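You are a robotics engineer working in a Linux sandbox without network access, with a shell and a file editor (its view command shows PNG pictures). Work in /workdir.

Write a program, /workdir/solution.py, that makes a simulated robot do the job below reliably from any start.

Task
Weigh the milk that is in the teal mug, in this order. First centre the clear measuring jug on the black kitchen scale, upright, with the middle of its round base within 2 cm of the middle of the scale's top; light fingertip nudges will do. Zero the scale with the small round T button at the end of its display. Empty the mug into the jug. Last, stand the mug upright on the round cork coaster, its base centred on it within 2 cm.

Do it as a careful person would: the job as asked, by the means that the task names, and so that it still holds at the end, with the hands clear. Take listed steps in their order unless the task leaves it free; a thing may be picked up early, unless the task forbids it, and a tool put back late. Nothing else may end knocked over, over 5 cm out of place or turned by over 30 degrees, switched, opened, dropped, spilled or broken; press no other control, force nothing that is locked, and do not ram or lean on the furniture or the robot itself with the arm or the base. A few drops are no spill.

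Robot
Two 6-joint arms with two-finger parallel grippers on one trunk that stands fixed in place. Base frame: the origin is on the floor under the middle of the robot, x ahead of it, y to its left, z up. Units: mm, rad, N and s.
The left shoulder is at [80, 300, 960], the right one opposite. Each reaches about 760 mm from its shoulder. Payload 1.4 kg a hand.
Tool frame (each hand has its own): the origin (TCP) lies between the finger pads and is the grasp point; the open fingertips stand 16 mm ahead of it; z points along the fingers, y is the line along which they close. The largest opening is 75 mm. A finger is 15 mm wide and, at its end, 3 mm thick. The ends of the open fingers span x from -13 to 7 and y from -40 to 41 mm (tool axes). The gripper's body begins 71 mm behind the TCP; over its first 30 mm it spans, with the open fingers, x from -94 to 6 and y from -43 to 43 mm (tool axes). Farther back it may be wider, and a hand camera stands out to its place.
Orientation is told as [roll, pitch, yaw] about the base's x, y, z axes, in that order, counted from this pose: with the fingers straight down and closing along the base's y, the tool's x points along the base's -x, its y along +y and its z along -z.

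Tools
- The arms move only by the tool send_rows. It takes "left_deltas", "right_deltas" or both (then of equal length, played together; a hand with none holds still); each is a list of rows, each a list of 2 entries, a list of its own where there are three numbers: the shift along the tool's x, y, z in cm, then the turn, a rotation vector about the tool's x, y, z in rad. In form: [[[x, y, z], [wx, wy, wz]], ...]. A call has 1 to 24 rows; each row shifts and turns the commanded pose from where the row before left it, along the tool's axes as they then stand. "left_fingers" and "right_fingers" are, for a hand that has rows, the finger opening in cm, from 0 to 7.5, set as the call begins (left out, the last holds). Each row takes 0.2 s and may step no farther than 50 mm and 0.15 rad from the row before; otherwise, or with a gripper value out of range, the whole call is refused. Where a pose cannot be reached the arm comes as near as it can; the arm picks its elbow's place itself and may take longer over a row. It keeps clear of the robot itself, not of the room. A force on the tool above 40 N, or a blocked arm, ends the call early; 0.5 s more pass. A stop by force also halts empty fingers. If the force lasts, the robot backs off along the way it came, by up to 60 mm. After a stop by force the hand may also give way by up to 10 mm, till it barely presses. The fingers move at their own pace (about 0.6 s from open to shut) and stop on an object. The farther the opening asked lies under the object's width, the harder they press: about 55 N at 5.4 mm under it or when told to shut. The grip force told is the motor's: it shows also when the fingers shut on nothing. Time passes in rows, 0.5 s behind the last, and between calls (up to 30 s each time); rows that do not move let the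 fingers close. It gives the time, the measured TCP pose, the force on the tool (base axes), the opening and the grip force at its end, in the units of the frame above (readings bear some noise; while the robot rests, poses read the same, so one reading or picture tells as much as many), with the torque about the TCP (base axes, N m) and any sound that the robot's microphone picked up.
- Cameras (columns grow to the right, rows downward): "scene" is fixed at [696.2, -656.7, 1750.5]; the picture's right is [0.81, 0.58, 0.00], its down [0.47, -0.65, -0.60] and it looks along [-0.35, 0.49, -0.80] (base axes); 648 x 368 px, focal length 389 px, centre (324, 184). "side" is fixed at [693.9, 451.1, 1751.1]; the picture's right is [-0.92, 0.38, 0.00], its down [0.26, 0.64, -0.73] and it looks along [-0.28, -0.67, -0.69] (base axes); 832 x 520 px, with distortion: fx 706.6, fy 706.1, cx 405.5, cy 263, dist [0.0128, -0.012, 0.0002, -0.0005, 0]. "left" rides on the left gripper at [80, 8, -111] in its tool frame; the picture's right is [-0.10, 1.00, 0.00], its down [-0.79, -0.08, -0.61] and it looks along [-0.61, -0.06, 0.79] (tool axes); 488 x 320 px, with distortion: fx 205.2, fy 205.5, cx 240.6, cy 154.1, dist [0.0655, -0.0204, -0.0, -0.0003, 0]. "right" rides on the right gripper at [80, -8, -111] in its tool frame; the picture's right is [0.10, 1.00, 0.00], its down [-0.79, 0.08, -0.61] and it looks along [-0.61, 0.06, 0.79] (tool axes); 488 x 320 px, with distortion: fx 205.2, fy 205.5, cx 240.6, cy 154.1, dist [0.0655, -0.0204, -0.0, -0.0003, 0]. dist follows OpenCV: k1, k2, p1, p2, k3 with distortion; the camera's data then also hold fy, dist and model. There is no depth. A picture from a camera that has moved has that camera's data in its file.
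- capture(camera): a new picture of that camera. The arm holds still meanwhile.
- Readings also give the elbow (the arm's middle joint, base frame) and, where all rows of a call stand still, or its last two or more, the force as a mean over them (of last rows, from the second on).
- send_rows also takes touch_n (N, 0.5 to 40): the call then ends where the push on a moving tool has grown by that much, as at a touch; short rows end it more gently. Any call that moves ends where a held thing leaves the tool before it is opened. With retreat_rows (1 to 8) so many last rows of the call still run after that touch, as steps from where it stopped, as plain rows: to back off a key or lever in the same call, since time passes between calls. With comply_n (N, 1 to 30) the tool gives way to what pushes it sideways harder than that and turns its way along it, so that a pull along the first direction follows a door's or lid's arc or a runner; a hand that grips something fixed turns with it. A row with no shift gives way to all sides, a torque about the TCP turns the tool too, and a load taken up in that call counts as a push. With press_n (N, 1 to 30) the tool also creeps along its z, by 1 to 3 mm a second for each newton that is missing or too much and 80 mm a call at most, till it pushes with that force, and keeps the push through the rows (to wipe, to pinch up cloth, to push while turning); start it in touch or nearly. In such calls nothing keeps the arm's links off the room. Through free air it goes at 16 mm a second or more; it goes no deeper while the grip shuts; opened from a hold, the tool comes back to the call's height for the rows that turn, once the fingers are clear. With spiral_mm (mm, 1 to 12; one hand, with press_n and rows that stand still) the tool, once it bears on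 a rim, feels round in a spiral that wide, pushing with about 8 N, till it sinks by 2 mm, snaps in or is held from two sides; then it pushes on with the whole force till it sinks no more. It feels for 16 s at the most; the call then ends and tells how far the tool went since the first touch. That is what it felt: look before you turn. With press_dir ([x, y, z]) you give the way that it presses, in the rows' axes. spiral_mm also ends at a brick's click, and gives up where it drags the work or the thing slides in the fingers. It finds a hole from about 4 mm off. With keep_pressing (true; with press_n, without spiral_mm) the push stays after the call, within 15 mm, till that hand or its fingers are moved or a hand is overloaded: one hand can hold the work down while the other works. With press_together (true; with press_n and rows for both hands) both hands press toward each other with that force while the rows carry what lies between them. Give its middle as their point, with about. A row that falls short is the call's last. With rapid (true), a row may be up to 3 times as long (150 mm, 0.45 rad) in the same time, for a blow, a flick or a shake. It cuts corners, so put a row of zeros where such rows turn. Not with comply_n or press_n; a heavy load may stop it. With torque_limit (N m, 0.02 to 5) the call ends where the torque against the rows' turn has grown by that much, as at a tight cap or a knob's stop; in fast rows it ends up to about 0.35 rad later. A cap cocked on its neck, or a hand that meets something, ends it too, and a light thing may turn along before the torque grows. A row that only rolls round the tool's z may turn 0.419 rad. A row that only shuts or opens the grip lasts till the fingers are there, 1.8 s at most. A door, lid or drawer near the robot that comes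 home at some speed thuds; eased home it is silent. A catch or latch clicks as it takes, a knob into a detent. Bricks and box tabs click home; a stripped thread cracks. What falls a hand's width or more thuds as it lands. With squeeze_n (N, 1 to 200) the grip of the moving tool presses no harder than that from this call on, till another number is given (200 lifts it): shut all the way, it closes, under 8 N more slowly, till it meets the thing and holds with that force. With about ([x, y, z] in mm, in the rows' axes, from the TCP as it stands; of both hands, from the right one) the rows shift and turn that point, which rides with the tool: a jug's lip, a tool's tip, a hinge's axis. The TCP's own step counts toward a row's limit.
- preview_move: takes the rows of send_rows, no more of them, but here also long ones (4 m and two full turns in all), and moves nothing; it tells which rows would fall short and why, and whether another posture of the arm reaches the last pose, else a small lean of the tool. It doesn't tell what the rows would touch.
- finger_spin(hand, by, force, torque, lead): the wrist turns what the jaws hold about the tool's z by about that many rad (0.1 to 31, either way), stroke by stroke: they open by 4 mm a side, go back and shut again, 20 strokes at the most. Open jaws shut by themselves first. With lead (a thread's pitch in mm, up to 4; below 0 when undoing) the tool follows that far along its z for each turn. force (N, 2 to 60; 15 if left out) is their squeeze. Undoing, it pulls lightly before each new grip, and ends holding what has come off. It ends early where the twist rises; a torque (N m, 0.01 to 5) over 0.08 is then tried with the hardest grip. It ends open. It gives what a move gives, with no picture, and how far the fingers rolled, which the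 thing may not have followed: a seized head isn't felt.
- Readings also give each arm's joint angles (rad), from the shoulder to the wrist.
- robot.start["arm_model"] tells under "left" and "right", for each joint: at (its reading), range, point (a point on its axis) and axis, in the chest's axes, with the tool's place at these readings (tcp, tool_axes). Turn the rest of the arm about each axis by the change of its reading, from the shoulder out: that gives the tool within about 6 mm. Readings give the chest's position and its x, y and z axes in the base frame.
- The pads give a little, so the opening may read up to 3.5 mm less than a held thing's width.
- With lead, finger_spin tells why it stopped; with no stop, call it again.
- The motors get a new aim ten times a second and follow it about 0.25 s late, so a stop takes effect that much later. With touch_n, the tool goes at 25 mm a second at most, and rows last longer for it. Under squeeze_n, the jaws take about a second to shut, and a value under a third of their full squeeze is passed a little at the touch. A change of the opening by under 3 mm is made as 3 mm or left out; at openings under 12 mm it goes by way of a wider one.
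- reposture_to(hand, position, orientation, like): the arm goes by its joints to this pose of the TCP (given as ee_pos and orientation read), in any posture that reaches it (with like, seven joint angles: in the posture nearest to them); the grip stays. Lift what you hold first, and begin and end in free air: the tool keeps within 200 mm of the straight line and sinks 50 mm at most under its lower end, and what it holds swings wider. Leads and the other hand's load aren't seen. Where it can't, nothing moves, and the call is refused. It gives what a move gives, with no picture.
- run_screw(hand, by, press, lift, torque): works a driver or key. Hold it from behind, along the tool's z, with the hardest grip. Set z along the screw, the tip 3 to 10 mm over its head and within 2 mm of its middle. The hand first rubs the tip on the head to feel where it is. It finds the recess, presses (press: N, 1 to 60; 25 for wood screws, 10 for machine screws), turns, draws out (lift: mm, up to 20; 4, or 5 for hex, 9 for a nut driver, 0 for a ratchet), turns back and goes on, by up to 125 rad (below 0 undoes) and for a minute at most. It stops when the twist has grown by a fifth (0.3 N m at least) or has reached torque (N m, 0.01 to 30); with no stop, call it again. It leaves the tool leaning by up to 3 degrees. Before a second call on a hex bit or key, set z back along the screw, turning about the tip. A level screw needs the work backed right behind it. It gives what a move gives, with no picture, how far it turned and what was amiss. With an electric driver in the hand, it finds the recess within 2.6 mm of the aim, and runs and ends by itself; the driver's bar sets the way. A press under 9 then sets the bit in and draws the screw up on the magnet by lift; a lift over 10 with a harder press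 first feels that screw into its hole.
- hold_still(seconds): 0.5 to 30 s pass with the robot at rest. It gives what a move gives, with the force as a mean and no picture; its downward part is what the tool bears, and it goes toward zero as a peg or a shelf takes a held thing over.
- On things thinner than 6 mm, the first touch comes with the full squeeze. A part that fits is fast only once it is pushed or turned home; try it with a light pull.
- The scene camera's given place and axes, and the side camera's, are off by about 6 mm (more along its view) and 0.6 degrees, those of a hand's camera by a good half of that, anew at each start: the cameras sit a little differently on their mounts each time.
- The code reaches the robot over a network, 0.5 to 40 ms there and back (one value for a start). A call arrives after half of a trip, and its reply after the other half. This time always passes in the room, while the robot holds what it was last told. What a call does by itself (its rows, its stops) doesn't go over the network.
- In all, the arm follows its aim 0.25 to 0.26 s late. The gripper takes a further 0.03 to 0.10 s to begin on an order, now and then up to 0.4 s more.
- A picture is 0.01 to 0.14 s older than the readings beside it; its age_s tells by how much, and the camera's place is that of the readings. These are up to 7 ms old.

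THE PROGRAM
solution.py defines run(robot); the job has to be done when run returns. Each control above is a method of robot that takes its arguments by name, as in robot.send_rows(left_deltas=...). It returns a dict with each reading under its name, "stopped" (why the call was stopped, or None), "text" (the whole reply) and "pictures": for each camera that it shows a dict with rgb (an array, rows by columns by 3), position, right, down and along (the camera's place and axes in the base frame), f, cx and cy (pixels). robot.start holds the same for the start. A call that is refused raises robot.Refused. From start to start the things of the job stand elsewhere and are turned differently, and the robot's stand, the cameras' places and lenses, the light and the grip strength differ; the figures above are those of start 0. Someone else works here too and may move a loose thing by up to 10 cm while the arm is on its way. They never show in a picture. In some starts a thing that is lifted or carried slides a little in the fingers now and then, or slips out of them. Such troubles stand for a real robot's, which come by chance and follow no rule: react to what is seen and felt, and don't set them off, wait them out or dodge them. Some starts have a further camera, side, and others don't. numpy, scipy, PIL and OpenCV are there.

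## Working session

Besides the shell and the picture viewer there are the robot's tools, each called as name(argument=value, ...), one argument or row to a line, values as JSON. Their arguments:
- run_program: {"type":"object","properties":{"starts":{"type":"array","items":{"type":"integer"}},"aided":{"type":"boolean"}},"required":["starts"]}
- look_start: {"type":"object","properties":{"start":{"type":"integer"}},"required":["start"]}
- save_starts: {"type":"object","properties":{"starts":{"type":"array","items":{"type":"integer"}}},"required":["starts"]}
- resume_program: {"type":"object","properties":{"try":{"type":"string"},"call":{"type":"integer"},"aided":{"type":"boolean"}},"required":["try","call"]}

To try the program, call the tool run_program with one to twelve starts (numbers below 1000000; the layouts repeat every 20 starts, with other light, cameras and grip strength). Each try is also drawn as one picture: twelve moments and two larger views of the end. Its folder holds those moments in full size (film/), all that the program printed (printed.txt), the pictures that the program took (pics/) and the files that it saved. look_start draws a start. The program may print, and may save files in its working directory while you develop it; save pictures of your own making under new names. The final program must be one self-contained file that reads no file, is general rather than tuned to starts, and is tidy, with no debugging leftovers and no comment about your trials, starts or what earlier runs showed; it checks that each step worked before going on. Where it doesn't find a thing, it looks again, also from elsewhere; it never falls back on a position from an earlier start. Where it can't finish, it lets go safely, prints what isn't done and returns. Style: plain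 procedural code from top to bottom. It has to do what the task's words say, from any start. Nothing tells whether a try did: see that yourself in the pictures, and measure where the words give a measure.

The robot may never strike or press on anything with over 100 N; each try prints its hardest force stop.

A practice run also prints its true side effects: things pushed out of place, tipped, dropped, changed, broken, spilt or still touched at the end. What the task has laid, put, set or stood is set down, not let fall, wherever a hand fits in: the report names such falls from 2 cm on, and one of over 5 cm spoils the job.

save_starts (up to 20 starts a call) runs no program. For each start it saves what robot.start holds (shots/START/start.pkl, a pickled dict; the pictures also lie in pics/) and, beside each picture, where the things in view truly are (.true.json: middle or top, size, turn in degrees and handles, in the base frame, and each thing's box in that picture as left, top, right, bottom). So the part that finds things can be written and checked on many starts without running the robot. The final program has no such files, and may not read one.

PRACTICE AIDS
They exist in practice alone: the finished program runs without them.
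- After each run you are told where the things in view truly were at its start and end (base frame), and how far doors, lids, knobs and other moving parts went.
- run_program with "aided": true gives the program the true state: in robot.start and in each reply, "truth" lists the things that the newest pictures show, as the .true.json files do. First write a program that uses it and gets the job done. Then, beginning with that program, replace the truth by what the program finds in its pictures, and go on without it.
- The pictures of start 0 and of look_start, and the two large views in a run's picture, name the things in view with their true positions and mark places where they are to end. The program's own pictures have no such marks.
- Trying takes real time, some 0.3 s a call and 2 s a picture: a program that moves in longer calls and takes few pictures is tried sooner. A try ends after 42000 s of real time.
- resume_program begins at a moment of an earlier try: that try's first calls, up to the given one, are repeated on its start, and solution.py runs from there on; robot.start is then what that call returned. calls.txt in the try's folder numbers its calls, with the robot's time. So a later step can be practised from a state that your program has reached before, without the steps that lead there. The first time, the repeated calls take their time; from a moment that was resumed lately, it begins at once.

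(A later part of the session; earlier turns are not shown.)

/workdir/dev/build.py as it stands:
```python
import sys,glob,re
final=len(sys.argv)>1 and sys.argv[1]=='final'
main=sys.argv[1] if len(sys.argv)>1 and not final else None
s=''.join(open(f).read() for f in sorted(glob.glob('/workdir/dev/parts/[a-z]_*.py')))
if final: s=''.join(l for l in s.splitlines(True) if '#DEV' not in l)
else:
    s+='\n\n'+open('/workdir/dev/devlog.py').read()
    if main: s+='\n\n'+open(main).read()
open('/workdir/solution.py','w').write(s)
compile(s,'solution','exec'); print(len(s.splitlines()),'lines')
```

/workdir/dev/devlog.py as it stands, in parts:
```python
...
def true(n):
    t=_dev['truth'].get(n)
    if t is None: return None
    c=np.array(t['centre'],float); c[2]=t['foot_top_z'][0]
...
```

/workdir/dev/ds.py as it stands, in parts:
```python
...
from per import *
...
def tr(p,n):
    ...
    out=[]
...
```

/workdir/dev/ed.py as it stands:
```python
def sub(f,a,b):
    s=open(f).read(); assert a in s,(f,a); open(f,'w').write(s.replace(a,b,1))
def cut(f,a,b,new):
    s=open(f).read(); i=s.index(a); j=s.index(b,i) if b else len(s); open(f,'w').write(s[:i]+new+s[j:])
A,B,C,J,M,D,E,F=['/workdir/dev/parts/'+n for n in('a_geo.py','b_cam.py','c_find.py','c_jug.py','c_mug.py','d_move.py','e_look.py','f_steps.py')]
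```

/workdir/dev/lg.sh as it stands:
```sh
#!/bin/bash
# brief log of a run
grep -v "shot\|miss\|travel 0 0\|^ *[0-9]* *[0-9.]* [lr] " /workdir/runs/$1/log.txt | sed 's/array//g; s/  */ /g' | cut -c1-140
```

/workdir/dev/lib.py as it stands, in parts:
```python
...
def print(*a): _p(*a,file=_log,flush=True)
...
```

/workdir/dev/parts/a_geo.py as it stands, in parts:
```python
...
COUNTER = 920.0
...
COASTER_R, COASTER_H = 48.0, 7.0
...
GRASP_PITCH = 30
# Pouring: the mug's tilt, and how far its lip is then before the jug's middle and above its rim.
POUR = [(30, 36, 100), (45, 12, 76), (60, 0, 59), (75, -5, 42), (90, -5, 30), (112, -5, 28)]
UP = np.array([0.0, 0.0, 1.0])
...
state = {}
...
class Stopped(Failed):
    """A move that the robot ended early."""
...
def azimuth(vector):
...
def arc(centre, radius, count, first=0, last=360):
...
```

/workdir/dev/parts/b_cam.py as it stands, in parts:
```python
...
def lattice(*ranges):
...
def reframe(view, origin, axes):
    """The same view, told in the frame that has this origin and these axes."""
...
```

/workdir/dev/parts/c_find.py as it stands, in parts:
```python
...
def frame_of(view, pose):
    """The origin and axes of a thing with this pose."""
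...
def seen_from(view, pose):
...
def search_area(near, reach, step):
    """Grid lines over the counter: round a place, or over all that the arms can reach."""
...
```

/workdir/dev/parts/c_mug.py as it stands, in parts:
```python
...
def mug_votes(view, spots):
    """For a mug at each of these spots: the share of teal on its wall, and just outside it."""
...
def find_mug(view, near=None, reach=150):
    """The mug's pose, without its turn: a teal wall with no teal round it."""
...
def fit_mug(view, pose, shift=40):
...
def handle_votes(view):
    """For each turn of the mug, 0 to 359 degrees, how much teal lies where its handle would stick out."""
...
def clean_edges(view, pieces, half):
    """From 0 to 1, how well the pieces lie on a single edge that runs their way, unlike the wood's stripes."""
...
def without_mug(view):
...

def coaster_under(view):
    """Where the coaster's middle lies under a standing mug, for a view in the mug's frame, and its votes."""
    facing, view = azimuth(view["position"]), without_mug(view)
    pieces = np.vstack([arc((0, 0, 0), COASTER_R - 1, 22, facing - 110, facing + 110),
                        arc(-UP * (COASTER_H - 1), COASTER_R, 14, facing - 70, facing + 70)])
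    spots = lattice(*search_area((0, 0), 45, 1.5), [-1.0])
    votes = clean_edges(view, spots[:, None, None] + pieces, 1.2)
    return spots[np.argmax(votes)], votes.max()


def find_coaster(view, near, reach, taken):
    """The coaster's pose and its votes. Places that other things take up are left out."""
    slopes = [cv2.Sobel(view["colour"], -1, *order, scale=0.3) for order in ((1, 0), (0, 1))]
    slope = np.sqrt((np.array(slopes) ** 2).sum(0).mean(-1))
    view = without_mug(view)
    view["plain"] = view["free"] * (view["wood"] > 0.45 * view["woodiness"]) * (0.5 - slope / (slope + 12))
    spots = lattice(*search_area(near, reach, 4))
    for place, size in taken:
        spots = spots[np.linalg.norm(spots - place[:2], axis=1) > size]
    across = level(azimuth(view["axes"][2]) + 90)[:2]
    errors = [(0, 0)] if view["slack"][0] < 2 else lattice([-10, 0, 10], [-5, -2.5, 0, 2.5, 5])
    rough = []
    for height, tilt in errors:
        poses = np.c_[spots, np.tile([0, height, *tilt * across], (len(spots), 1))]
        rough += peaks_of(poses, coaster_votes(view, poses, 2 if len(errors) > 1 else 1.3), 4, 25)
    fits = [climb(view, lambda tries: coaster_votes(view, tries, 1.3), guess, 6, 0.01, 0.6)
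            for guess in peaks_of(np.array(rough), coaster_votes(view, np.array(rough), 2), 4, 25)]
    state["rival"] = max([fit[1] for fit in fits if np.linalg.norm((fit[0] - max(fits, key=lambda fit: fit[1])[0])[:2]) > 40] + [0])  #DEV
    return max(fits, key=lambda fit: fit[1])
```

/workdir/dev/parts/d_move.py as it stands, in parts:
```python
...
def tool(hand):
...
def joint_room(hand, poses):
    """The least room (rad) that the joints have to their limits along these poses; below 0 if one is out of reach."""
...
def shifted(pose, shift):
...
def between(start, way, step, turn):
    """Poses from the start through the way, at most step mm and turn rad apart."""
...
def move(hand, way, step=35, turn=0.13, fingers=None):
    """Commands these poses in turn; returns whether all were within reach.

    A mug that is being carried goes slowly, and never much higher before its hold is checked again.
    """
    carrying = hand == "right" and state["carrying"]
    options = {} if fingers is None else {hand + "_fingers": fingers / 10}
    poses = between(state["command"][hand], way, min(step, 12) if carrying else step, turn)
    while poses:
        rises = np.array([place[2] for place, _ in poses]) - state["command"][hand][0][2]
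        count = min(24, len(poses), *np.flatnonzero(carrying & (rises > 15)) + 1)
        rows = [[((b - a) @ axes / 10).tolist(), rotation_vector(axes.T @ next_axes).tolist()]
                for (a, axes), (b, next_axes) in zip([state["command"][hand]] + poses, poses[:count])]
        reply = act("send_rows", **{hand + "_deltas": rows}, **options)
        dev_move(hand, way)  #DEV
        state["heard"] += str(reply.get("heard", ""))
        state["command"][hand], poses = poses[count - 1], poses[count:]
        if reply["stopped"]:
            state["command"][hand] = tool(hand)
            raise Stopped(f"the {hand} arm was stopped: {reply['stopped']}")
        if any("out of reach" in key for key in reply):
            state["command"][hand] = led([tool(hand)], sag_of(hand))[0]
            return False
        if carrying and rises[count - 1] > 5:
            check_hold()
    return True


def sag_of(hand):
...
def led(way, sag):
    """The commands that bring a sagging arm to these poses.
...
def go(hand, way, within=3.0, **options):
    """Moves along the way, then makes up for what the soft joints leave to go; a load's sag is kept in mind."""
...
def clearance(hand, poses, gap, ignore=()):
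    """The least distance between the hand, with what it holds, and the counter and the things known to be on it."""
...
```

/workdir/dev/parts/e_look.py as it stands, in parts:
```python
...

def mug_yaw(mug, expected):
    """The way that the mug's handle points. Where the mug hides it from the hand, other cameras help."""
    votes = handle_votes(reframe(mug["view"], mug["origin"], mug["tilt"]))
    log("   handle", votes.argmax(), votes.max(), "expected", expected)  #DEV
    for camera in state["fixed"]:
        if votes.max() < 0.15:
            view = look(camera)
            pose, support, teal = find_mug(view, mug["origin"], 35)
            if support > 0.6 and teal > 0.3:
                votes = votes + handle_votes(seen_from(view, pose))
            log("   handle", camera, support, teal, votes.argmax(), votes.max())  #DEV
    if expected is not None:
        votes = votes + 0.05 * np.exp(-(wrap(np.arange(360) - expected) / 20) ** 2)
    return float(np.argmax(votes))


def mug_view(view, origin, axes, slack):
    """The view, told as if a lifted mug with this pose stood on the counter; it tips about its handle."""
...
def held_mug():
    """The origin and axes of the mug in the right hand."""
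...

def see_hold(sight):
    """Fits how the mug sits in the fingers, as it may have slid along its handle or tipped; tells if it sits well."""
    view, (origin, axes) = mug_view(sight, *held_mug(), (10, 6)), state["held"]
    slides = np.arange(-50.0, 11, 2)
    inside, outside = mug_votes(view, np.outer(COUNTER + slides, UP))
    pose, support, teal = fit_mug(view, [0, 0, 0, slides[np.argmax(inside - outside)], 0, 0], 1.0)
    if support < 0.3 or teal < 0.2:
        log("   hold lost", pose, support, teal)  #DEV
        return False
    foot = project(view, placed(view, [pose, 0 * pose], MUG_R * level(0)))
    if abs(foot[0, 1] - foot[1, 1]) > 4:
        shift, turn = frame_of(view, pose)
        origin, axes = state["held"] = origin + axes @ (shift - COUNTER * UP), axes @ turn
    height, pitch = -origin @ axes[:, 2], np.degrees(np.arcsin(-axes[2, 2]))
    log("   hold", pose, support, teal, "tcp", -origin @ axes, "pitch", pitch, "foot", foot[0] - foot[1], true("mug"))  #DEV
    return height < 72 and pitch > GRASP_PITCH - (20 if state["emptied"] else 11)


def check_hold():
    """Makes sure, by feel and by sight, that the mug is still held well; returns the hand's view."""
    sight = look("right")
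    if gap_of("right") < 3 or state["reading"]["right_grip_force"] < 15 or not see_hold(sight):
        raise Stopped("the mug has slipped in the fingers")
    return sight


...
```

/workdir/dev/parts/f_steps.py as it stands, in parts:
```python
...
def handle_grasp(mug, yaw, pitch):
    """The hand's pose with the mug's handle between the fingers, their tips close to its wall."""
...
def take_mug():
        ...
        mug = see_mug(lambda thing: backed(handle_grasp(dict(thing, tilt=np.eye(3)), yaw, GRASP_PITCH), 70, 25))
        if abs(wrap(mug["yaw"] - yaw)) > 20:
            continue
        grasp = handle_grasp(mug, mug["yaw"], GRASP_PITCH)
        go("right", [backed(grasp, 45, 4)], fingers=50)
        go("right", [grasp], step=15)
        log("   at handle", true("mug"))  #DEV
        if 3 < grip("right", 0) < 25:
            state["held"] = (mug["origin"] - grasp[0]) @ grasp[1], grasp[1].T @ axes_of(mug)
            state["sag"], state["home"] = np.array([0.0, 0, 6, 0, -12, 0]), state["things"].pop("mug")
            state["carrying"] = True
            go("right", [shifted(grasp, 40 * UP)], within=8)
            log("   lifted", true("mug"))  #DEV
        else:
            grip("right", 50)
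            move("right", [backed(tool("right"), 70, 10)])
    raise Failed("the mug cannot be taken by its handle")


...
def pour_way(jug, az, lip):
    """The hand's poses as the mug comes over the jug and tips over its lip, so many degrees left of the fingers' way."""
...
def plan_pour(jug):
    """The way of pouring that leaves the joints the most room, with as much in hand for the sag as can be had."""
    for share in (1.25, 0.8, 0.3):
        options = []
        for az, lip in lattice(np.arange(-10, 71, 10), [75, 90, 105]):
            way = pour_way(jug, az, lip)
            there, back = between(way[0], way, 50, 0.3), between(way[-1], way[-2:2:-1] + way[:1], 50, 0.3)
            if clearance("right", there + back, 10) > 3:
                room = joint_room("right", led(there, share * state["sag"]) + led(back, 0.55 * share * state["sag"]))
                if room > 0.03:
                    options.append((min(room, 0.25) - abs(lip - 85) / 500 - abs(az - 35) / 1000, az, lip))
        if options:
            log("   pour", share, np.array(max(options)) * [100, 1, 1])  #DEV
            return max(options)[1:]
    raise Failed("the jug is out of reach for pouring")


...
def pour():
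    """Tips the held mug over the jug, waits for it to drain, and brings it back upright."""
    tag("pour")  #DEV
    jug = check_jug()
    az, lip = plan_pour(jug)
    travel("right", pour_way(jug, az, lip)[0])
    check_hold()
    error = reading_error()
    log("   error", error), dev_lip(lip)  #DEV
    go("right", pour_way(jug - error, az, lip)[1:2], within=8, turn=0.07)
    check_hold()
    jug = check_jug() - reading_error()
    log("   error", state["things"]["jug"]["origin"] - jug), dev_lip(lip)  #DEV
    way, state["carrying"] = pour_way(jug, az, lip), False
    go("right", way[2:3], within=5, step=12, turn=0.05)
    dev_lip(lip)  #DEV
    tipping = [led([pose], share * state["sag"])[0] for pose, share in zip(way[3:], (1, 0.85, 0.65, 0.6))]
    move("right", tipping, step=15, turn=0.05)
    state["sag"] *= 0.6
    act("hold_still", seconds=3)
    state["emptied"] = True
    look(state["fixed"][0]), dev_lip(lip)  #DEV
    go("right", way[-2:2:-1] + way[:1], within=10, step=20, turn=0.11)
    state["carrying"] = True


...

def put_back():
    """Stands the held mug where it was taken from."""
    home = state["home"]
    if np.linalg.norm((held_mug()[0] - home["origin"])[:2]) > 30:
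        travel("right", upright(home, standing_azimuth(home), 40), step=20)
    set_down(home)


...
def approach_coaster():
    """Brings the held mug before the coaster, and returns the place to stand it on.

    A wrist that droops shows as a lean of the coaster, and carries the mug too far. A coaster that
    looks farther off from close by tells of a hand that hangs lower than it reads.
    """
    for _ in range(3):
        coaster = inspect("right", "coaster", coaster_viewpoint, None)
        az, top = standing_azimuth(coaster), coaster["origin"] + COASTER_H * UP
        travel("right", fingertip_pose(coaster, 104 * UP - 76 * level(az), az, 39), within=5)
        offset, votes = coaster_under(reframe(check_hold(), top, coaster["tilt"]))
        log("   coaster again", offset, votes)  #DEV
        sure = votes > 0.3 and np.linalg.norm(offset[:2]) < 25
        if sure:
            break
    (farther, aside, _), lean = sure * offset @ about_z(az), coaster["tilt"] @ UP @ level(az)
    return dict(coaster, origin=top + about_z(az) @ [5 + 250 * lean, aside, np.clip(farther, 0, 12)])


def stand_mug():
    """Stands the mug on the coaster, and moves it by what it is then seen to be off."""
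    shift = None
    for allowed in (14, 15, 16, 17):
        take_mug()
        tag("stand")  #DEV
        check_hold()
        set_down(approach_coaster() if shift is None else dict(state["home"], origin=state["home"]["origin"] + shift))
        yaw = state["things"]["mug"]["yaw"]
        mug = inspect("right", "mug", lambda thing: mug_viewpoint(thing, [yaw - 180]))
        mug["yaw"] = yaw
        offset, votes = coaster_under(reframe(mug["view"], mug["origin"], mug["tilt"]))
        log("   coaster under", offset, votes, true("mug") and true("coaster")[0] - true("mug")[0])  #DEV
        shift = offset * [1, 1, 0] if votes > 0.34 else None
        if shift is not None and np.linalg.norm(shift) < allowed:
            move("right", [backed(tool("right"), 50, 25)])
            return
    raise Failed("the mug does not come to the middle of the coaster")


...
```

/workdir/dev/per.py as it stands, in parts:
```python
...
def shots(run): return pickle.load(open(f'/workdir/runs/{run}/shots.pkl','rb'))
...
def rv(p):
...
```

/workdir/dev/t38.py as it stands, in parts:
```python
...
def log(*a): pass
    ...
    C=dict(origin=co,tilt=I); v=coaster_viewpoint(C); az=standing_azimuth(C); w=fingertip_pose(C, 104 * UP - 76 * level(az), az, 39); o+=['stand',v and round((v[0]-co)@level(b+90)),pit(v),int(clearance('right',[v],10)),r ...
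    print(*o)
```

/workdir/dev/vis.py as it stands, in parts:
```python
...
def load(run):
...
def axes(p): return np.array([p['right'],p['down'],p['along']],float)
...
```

View /tmp/a.png

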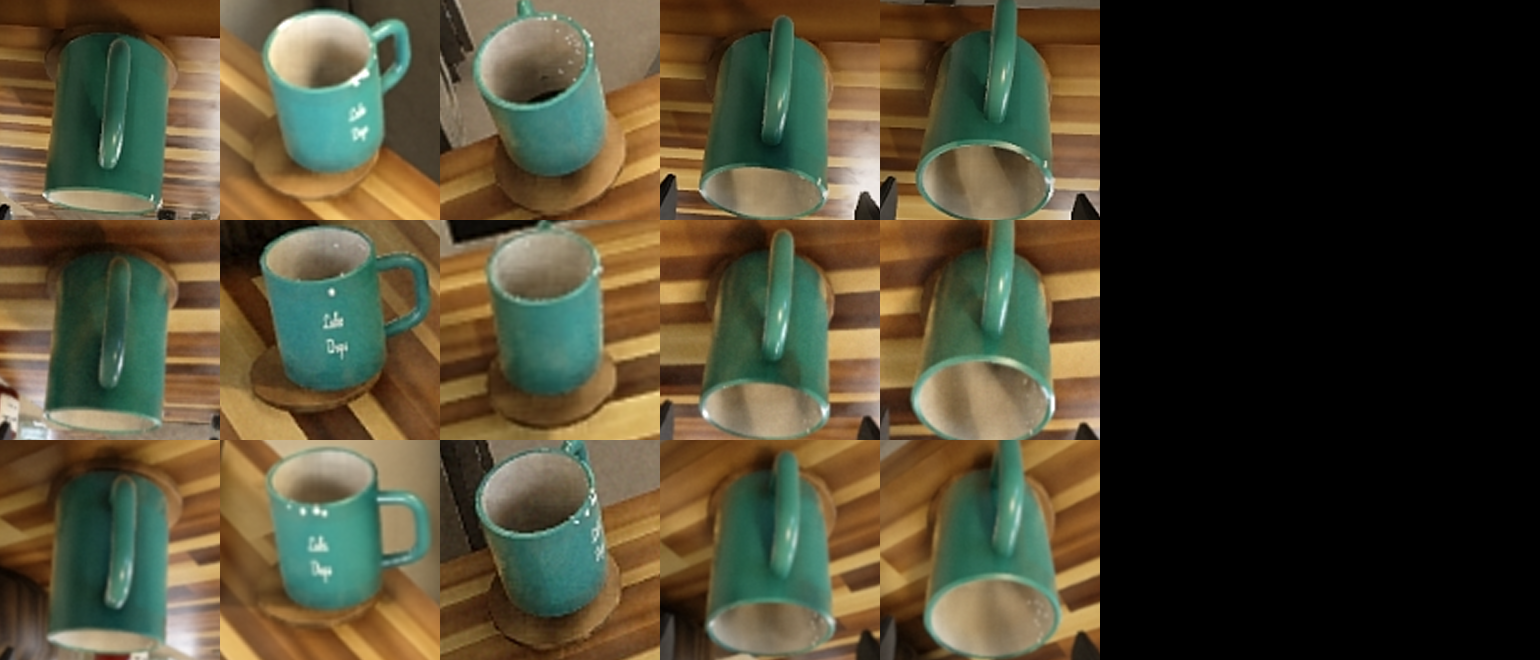

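```bash
cd /workdir/dev; cat > /tmp/e.py <<'E'
from ed import *
cut(M,'def coaster_under','def find_coaster','''def coaster_under(views):
    """Where the coaster's middle lies under a standing mug, for views in the mug's frame, and its best votes."""
    spots, votes = lattice(*search_area((0, 0), 45, 1.5), [-1.0]), []
    for view in views:
        facing = azimuth(view["position"])
        pieces = np.vstack([arc((0, 0, 0), COASTER_R - 1, 22, facing - 110, facing + 110),
                            arc(-UP * (COASTER_H - 1), COASTER_R, 14, facing - 70, facing + 70)])
        votes.append(clean_edges(without_mug(view), spots[:, None, None] + pieces, 1.2))
    best = np.argmax(np.square(votes).sum(0))
    log("   votes", np.array(votes)[:, best] * 10)  #DEV
    return spots[best], np.max(votes, 0)[best]


''')
cut(E,'def mug_yaw','    if expected is not None','''def mug_views(mug):
    """Views in the standing mug's frame: the hand's, then new ones from those fixed cameras that see it."""
    yield reframe(mug["view"], mug["origin"], mug["tilt"])
    for view in map(look, state["fixed"]):
        pose, support, teal = find_mug(view, mug["origin"], 35)
        if support > 0.6 and teal > 0.3:
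            yield seen_from(view, pose)


def mug_yaw(mug, expected):
    """The way that the mug's handle points. Where the mug hides it from the hand, other cameras help."""
    votes = np.zeros(360)
    for view in mug_views(mug):
        votes += handle_votes(view)
        log("   handle", votes.argmax(), votes.max(), "expected", expected)  #DEV
        if votes.max() > 0.15:
            break
''')
sub(F,'coaster_under(reframe(check_hold(), top, coaster["tilt"]))','coaster_under([reframe(check_hold(), top, coaster["tilt"])])')
sub(F,'coaster_under(reframe(mug["view"], mug["origin"], mug["tilt"]))','coaster_under(mug_views(mug))')
sub(A,'POUR = [(30, 36, 100), (45, 12, 76), (60, 0, 59), (75, -5, 42), (90, -5, 30), (112, -5, 28)]','POUR = [(30, 36, 115), (45, 12, 85), (60, 0, 63), (75, -5, 44), (90, -5, 31), (112, -5, 28)]')
sub(F,'''            if clearance("right", there + back, 10) > 3:
                room =''','''            clear = clearance("right", there + back, 10)
            if clear > 3:
                room =''')
sub(F,'options.append((min(room, 0.25) - abs(lip - 85) / 500 - abs(az - 35) / 1000, az, lip))','options.append((min(room, 0.2) + min(clear, 25) / 100 - abs(lip - 85) / 300 - abs(az - 35) / 1000, az, lip))')
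sub(D,'''        if reply["stopped"]:
            state["command"][hand] = tool(hand)
            raise Stopped(f"the {hand} arm was stopped: {reply['stopped']}")
        if any("out of reach" in key for key in reply):
            state["command"][hand] = led([tool(hand)], sag_of(hand))[0]
            return False
''','''        if reply["stopped"] or any("out of reach" in key for key in reply):
            state["command"][hand] = led([tool(hand)], 0.8 * sag_of(hand))[0]
            if reply["stopped"]:
                raise Stopped(f"the {hand} arm was stopped: {reply['stopped']}")
            return False
''')
sub(F,'''            put_back()
            return
''','''            put_back()
            state["command"]["right"] = tool("right")
            return
''')
E
PYTHONPATH=. python /tmp/e.py; python build.py; cat > t67.py <<'E'
from ds import *
import per,re
per.log=print
for run in ('021_start66','022_start68','023_start63'):
    S=shots(run); m=tr(S[-1],'mug')[0]; c=tr(S[-1],'coaster')[0]
    V=[seen_from(rv(p),find_mug(rv(p),m,40)[0]) for p in S[:3]]
    for use in ((0,1,2),(0,1),(0,2)):
        o,v=coaster_under([V[i] for i in use]); print(run,use,(o-(c-m))[:2],v.round(2))
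E
OMP_NUM_THREADS=1 python t67.py | paste - -; sed -i "s/print(\*o)/print(s,*o[o.index('pour' if 'pour' in o else 'NO POUR'):][:5],end=' | ')/" t38.py; OMP_NUM_THREADS=1 python t38.py
```

```text
1447 lines
   votes [1.2 4.  6.7]	021_start66 (0, 1, 2) [0.9 0.6] 0.67
   votes [1.2 4.3]	021_start66 (0, 1) [ 0.9 -0.9] 0.43
   votes [1.2 6.7]	021_start66 (0, 2) [0.9 0.6] 0.67
   votes [0.7 3.8 7.4]	022_start68 (0, 1, 2) [ 5.5 -2.4] 0.74
   votes [2.7 4.6]	022_start68 (0, 1) [1.  0.6] 0.46
   votes [0.7 7.4]	022_start68 (0, 2) [ 5.5 -2.4] 0.74
   votes [2.8 1.5 4.7]	023_start63 (0, 1, 2) [-0.4  0.8] 0.47
   votes [3.3 1.8]	023_start63 (0, 1) [-6.4  5.3] 0.33
   votes [2.8 4.7]	023_start63 (0, 2) [-0.4  0.8] 0.47
0 pour 60 90 0.17 22 | 1 pour 60 90 0.17 22 | 2 pour 60 90 0.17 22 | 3 pour 50 90 0.14 22 | 4 pour 60 90 0.17 22 | 5 pour 50 90 0.18 22 | 6 pour 40 105 0.24 14 | 7 pour 50 90 0.12 22 | 8 pour 70 90 0.22 22 | 9 pour 60 90 0.17 22 | 10 pour 40 105 0.24 14 | 11 pour 60 90 0.17 22 | 12 pour 60 90 0.17 22 | 13 pour 60 90 0.17 22 | 14 pour 60 90 0.17 22 | 15 pour 50 90 0.18 22 | 16 pour 70 90 0.22 22 | 17 pour 60 90 0.17 22 | 18 pour 60 90 0.2 22 | 19 pour 60 90 0.17 22 | 
```

```bash
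cd /workdir/dev; cat > t68.py <<'E'
from per import *
state.update(pickle.load(open('/workdir/runs/018_start66/state88.pkl','rb'))); state['things']['jug']['yaw']=100; del state['things']['left hand']
jug=state['things']['jug']['origin']
for az,lip in ((40,105),(30,105),(50,90),(40,90),(30,90),(20,105)):
    w=pour_way(jug,az,lip); held=state['held']
    seg=lambda a,b:clearance('right',between(a,[b],10,.05),10)
    o=[seg(a,b) for a,b in zip(w,w[1:])]+[seg(w[3],w[0])]; r=joint_room('right',led(w,1.25*state['sag']))
    state['held']=None; o2=[seg(a,b) for a,b in zip(w,w[1:])]; state['held']=held
    print(az,lip,np.round(o),'hand only',np.round(o2),'room %.2f'%r)
E
OMP_NUM_THREADS=1 python t68.py
```

```text
40 105 [26. 21. 22. 26. 21. 12. 12.] hand only [82. 62. 47. 29. 21. 12.] room 0.17
30 105 [26. 21. 22. 26. 21. 12. 12.] hand only [84. 62. 47. 29. 21. 12.] room 0.21
50 90 [27. 23. 23. 27. 27. 29. 12.] hand only [91. 72. 65. 54. 40. 31.] room -1.00
40 90 [27. 23. 23. 27. 27. 29. 12.] hand only [93. 72. 65. 54. 40. 31.] room -1.00
30 90 [27. 20. 20. 24. 27. 29. 12.] hand only [95. 74. 66. 54. 40. 31.] room -1.00
20 105 [26. 21. 22. 26. 21. 12. 12.] hand only [85. 63. 47. 29. 21. 12.] room 0.06
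```

```bash
cd /workdir/dev; cat > /tmp/e.py <<'E'
from ed import *
sub(F,'''            there, back = between(way[0], way, 50, 0.3), between(way[-1], way[-2:2:-1] + way[:1], 50, 0.3)
            clear = clearance("right", there + back, 10)
            if clear > 3:
                room = joint_room("right", led(there, share * state["sag"]) + led(back, 0.55 * share * state["sag"]))
''','''            poses = between(way[0], way, 50, 0.3)
            clear = clearance("right", poses, 10)
            if clear > 3:
                room = joint_room("right", led(poses, share * state["sag"]) + led(poses[::-1], 0.55 * share * state["sag"]))
''')
sub(F,'go("right", way[-2:2:-1] + way[:1], within=10','go("right", way[-2::-1], within=10')
E
PYTHONPATH=. python /tmp/e.py; python build.py; ./lg.sh 018_start66 | sed -n '/take mug call 145/,/take mug call 166/p' | grep "hold" | cut -c1-130; echo; ./lg.sh 018_start63 | grep "hold\|true lip\|##\|over\| on (" | sed -n '/true lip/,$p' | cut -c1-140
```

```text
1447 lines
 hold [ 1.2 0.9 0. -0.3 -0.4 0.6] 0.72 0.47 tcp [57.9 -0. 55.5] pitch 30.0 foot [-0.6 -0.4] (([ 488.3, -355.1, 927. ]), 171.0, 2)
 hold [ 0.1 1.6 -0. -19.5 -0.5 -5.6] 0.67 0.67 tcp [57.8 -1.6 75.4] pitch 24.39 foot [ 2. -36.7] (([ 483.3, -353.7, 926. ]), 172.0
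 hold [-0.2 -0.1 -0. 0.2 0. -0.3] 0.7 0.67 tcp [57.8 -1.6 75.4] pitch 24.39 foot [0.1 0.1] (([ 483.3, -353.7, 926. ]), 172.0, 3)

 true lip [-49.2 -91.7 114.1] tilt 10 true-believed [-8.1 -3.3 1.5] jug true-believed [-12.3 6.5 7.5]
 hold [ 3.8 -0.4 0. 3.1 -0.2 -7.7] 0.52 0.57 tcp [58. -1.3 60.1] pitch 26.98 foot [ 2.2 -2.9] (([ 594.3, -174.7, 1078. ]), -133.0, 31)
 hold [ 3.2 -0.2 0. 3.8 -0.2 -8.7] 0.6 0.6 tcp [58. -1.3 60.1] pitch 26.98 foot [ 1.9 -2.6] (([ 604.5, -176. , 1090. ]), -134.0, 32)
 hold [ 2.7 -0.4 0. 3.8 -0.1 -8.3] 0.62 0.6 tcp [58. -1.3 60.1] pitch 26.98 foot [ 1.9 -2.1] (([ 604.5, -176. , 1090. ]), -134.0, 32)
 true lip [ 9.6 -40.1 96.1] tilt 32 true-believed [-7.3 -3.8 -1.3] jug true-believed [-11.1 5.6 7.1]
 true lip [ 4.2 -11.7 76.7] tilt 46 true-believed [-7.1 -4.5 -1.2] jug true-believed [-11.1 5.6 7.1]
 true lip [ 2.8 5.6 38.3] tilt 114 true-believed [-5.7 -5. 3.4] jug true-believed [-11.1 5.6 7.1]
## stand call 118
 hold [ 0.7 0.7 -0. 4.3 -0.3 -10.4] 0.63 0.62 tcp [58. -1.3 60.1] pitch 26.98 foot [ 0.5 -2.6] (([ 523.3, -203.8, 1105. ]), -129.0, 12)
 hold [ 1. 0.7 0. 4.2 0.5 -8.6] 0.57 0.45 tcp [58. -1.3 60.1] pitch 26.98 foot [-0.9 -1.5] (([ 399.5, -514.3, 947. ]), 148.0, 26)
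 hold [ 1.3 0.7 0. 3.6 0.5 -7.9] 0.57 0.44 tcp [58. -1.3 60.1] pitch 26.98 foot [-0.8 -2.1] (([ 399.4, -516.6, 951. ]), 147.0, 26)
 over (([ 423. , -532.2, 936. ]), 145.0, 13) (([ 434., -539., 920.]), -17.0, 0)
 on (([ 427. , -534.2, 925. ]), 145.0, 11)
```

```bash
cd /workdir/dev; cat > t69.py <<'E'
from per import *
import sys
g=handle_grasp(dict(origin=np.zeros(3),tilt=np.eye(3)),0,GRASP_PITCH); NOM=((-g[0])@g[1],g[1].T)
def once(sight,slack,search):
    view,(origin,axes)=mug_view(sight,*held_mug(),slack),state['held']
    slides=np.arange(-50.0,11,2)
    if search:
        inside,outside=mug_votes(view,np.outer(COUNTER+slides,UP)); s=slides[np.argmax(inside-outside)]
    else: s=0
    pose,support,teal=fit_mug(view,[0,0,0,s,0,0],1.0)
    shift,turn=frame_of(view,pose); origin,axes=state['held']=origin+axes@(shift-COUNTER*UP),axes@turn
    return '%2.0f/%2.0f'%(np.degrees(np.arcsin(-axes[2,2])),-origin@axes[:,2])
cases={'018_start63':(0,99),'017_start42':(26,80),'015_start51':(0,38),'017_start54':(0,99),'018_start66':(58,70),'018_start68':(0,99)}
for run,(a,b) in cases.items():
    res={k:[] for k in 'ABC'}
    P=[(i,p) for i,p in enumerate(shots(run)) if a<=i<=b and p['cam']=='right' and 3<p['read']['right_finger_gap']<15 and p['read']['right_grip_force']>40]
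    if len(P)>14: P=P[::2]
    for i,p in P:
        v=rv(p); state['reading']=p['read']
        state['held']=NOM; res['A'].append(once(v,(10,6),True)); once(v,(10,6),False); res['B'].append(once(v,(10,6),False))
        state['held']=NOM; once(v,(6,15),True); res['C'].append(once(v,(6,15),False))
    print(run,'  '.join('%4d'%i for i,_ in P))
    for k in res: print('         ',k,' '.join(res[k]))
E
OMP_NUM_THREADS=1 python t69.py
```

```text
018_start63   25    27    29    32    34    36    38    40    45    53    55
          A 29/58 30/60 28/58 28/59 26/59 22/57 24/59 20/58 18/57 17/55 22/59
          B 32/60 32/60 29/58 28/58 25/59 22/58 25/58 20/57 18/56 17/56 18/55
          C 31/60 32/60 29/58 28/59 25/59 22/58 24/58 19/57 18/56 17/56 17/55
017_start42   26    28    31    33    35    37    39    46    48    50    53    55    57    59    64    72    74
          A 32/60 29/58 22/66 17/61 16/62 19/64 23/66 30/57 31/58 29/58 29/59 29/59 30/59 31/60 28/57 20/58 19/57
          B 32/60 28/57 23/67 15/60 15/61 16/62 20/63 28/56 31/59 27/57 29/59 29/59 30/59 31/60 28/57 20/58 19/56
          C 32/61 28/57  9/57 15/60 15/61 18/63 19/63 29/57 31/59 28/58 29/59 30/59 30/59 31/60 28/57 20/58 19/57
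015_start51   22    24    31    32    33
          A 33/58 34/60 20/58 18/57 19/56
          B 32/58 34/60 19/58 17/56 15/54
          C 32/58 34/59 19/57 17/56 14/54
017_start54   30    32    34    37    39    41    43    45    50    58    60
          A 37/61 36/60 36/59 36/59 35/59 34/57 36/60 36/60 38/61 35/61 34/59
          B 34/58 35/60 34/58 35/60 34/59 33/57 34/59 36/60 38/62 35/61 34/59
          C 35/59 35/60 35/58 37/60 35/60 34/58 35/59 36/60 38/62 35/61 34/59
018_start66   62    63    64    69    70
          A 31/56 24/75 24/75 31/55 31/55
          B 31/56 25/76 24/75 31/55 30/55
          C 31/56 24/75 24/75 31/55 31/55
018_start68   25    27    29    32    34    36    38    40    45    53    55
          A 30/55 31/55 30/54 28/54 30/55 29/54 30/54 29/55 29/53 30/56 30/54
          B 31/55 32/56 30/54 23/51 30/55 30/55 32/55 29/55 30/54 29/55 30/54
          C 31/55 32/56 31/54 23/51 30/55 30/55 31/55 29/55 30/54 29/55 30/54
```

```bash
cd /workdir/dev; cat > /tmp/e.py <<'E'
from ed import *
cut(E,'def see_hold','def check_hold','''def see_hold(sight):
    """Fits how the mug sits in the fingers, as it may have slid along its handle or tipped; tells if it sits well."""
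    origin, axes = state["held"] = state["grasped"]
    for slides in (np.arange(-50.0, 11, 2), np.zeros(1)):
        view = mug_view(sight, *held_mug(), (6, 15))
        inside, outside = mug_votes(view, np.outer(COUNTER + slides, UP))
        pose, support, teal = fit_mug(view, [0, 0, 0, slides[np.argmax(inside - outside)], 0, 0], 1.0)
        shift, turn = frame_of(view, pose)
        origin, axes = origin + axes @ (shift - COUNTER * UP), axes @ turn
        if support > 0.3 and teal > 0.2:
            state["held"] = origin, axes
        else:
            log("   hold lost", pose, support, teal)  #DEV
            return False
    height, pitch = -origin @ axes[:, 2], np.degrees(np.arcsin(-axes[2, 2]))
    log("   hold", support, teal, "tcp", -origin @ axes, "pitch", pitch, "roll", np.degrees(axes[1, 2]), true("mug"))  #DEV
    return height < 72 and pitch > GRASP_PITCH - 20


''')
sub(E,'''        shift, turn = frame_of(view, pose)
        origin, axes = origin + axes @ (shift - COUNTER * UP), axes @ turn
        if support > 0.3 and teal > 0.2:
            state["held"] = origin, axes
        else:
            log("   hold lost", pose, support, teal)  #DEV
            return False
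''','''        if support < 0.3 or teal < 0.2:
            log("   hold lost", pose, support, teal)  #DEV
            return False
        shift, turn = frame_of(view, pose)
        origin, axes = state["held"] = origin + axes @ (shift - COUNTER * UP), axes @ turn
''')
sub(F,'state["held"] = (mug["origin"] - grasp[0])','state["held"] = state["grasped"] = (mug["origin"] - grasp[0])')
E
PYTHONPATH=. python /tmp/e.py; python build.py; cat > t62.py <<'E'
from per import *
import per,sys,re
g=handle_grasp(dict(origin=np.zeros(3),tilt=np.eye(3)),0,GRASP_PITCH)
for run in sys.argv[1:]:
    R=[];bad=[]
    for i,p in enumerate(shots(run)):
        if p['cam']!='right' or not(3<p['read']['right_finger_gap']<15 and p['read']['right_grip_force']>40): continue
        state.update(grasped=((-g[0])@g[1],g[1].T),reading=p['read']); L=[]
        per.log=lambda *a:L.append(a); per.true=lambda n:None
        if not see_hold(rv(p)): bad.append((i,L[0][0].strip(),*[np.round(x,2) for x in L[0][1:3]]))
        else: R.append([*L[0][4],L[0][6],L[0][8],L[0][1]*10,L[0][2]*10])
    R=np.array(R); print(run,len(R),'min',R.min(0),'max',R.max(0),bad)
E
OMP_NUM_THREADS=1 python t62.py $(cd ../runs; ls -d 017_* 018_*)
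```

```text
1446 lines
017_start42 39 min [50.4 -2.7 54.5 12.  -2.7  4.   3.9] max [62.1  1.6 63.9 32.3  2.   7.   7. ] [(31, 'hold', np.float64(0.5), np.float32(0.5))]
017_start50 19 min [56.3 -0.7 54.3 27.1 -1.7  5.   4.2] max [63.   1.  59.2 34.9  1.2  6.8  6. ] []
017_start54 22 min [57.9 -1.2 57.6 33.8 -1.6  4.8  3.3] max [64.   1.2 63.7 41.3  3.   7.2  6.6] []
017_start56 38 min [51.7 -1.8 50.7 19.1 -0.6  5.5  3.5] max [62.6  1.3 60.1 32.4  2.6  7.3  6.3] []
017_start57 22 min [58.3 -1.2 55.8 27.1 -2.5  6.   2.6] max [63.2  1.7 59.8 35.3  1.2  7.2  6. ] []
017_start58 21 min [53.2 -2.  51.4 25.2 -0.7  5.2  4.2] max [62.   0.7 58.6 31.9  1.7  7.3  6.7] []
018_start60 21 min [57.7 -0.3 54.2 22.3 -1.6  5.8  3.9] max [63.1  1.9 56.9 36.   1.7  7.2  6.6] []
018_start62 84 min [51.9 -0.9 55.8 19.  -3.4  5.3  3.7] max [62.   5.2 67.2 33.4  3.8  7.5  7.8] []
018_start63 22 min [50.  -2.2 54.8 16.8 -0.9  5.   4.2] max [61.2  0.7 61.4 32.7  1.2  7.2  6.4] []
018_start66 64 min [56.1 -2.2 50.6 21.8 -2.   5.3  3.8] max [63.8  2.2 60.3 34.5  1.2  7.2  6. ] [(63, 'hold', np.float64(0.68), np.float32(0.66)), (64, 'hold', np.float64(0.67), np.float32(0.67))]
018_start68 22 min [52.6 -1.6 51.2 23.1 -1.3  4.8  3.9] max [60.6  1.5 56.4 33.2  2.1  7.2  6.4] []
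018_start73 24 min [57.1 -2.1 55.4 28.7 -1.   5.3  3.9] max [61.6  0.2 58.6 32.4  1.1  7.   6.6] []
018_start75 21 min [50.9 -0.6 56.6 20.4 -1.6  5.   3.3] max [61.9  1.3 63.2 30.1 -0.1  7.   6.7] []
018_start79 23 min [51.2 -1.2 56.1 27.2 -2.1  5.5  4.1] max [63.8  1.7 59.3 30.8  0.6  7.2  6.7] []
```

```bash
cd /workdir/dev; cat > /tmp/e.py <<'E'
from ed import *
cut(E,'def see_hold','def check_hold','''def see_hold(sight):
    """Fits how the mug sits in the fingers, as it may have slid along its handle or tipped; tells if it sits well.

    Each fit starts from the hold as it was taken. Of the latest three, the middle one counts.
    """
    (origin, axes), sight = state["holds"][0], reframe(sight, *tool("right"))
    for slides in (np.arange(-50.0, 11, 2), np.zeros(1)):
        view = mug_view(sight, origin, axes, (6, 15))
        inside, outside = mug_votes(view, np.outer(COUNTER + slides, UP))
        pose, support, teal = fit_mug(view, [0, 0, 0, slides[np.argmax(inside - outside)], 0, 0], 1.0)
        if support < 0.3 or teal < 0.2:
            log("   hold lost", pose, support, teal)  #DEV
            return False
        shift, turn = frame_of(view, pose)
        origin, axes = origin + axes @ (shift - COUNTER * UP), axes @ turn
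    state["holds"].append((origin, axes))
    latest = state["holds"][-3:]
    state["held"] = min(latest, key=lambda hold: sum(np.linalg.norm(hold[0] - other[0]) for other in latest))
    height, pitch = -origin @ axes[:, 2], np.degrees(np.arcsin(-axes[2, 2]))
    log("   hold", support, teal, "tcp", -origin @ axes, "pitch", pitch, np.degrees(np.arcsin(-state["held"][1][2, 2])), true("mug"))  #DEV
    return height < 72 and pitch > GRASP_PITCH - 20


''')
sub(F,'state["held"] = state["grasped"] = (mug["origin"] - grasp[0])','state["held"] = (mug["origin"] - grasp[0])')
sub(F,'''            state["carrying"] = True
            go("right", [shifted(grasp, 40''','''            state["holds"], state["carrying"] = [state["held"]], True
            go("right", [shifted(grasp, 40''')
E
PYTHONPATH=. python /tmp/e.py; python build.py; cat > t62.py <<'E'
from per import *
import per,sys,re
g=handle_grasp(dict(origin=np.zeros(3),tilt=np.eye(3)),0,GRASP_PITCH)
for run in sys.argv[1:]:
    R=[];fresh=True
    for i,p in enumerate(shots(run)):
        if p['cam']!='right': continue
        if not(3<p['read']['right_finger_gap']<15 and p['read']['right_grip_force']>40): fresh=True; continue
        if fresh: state.update(holds=[((-g[0])@g[1],g[1].T)]); fresh=False; R.append('|')
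        state.update(reading=p['read']); L=[]
        per.log=lambda *a:L.append(a); per.true=lambda n:None
        ok=see_hold(rv(p)); R.append('%.0f%s'%(L[0][7],'' if ok else '!'))
    print(run,*R)
E
OMP_NUM_THREADS=1 python t62.py 017_start42 017_start56 017_start54 018_start60 018_start63 018_start75 018_start68
```

```text
1452 lines
017_start42 | 30 30 32 32 28 12! 12 15 15 15 15 15 15 19 18 | 30 29 31 31 31 30 28 30 29 30 30 30 31 31 29 28 28 20 24 19 | 30 28 30 30 28
017_start56 | 30 31 31 31 31 31 31 27 27 29 29 30 30 31 31 31 30 30 29 29 23 23 19 | 30 31 30 30 30 30 31 31 31 29 29 29 32 32 28
017_start54 | 30 35 35 35 35 35 37 37 34 34 35 34 34 36 36 36 39 38 38 37 34 34
018_start60 | 30 34 34 34 33 33 33 31 29 29 29 27 27 30 30 28 28 27 27 24 22
018_start63 | 30 31 32 31 29 29 28 28 28 25 25 22 22 21 24 19 18 18 18 17 17 17
018_start75 | 30 29 30 24 22 22 22 22 23 23 21 21 21 24 22 21 21 21 24 22 22
018_start68 | 30 31 32 32 31 33 31 31 30 30 30 30 29 31 30 30 30 30 30 31 31 30
```

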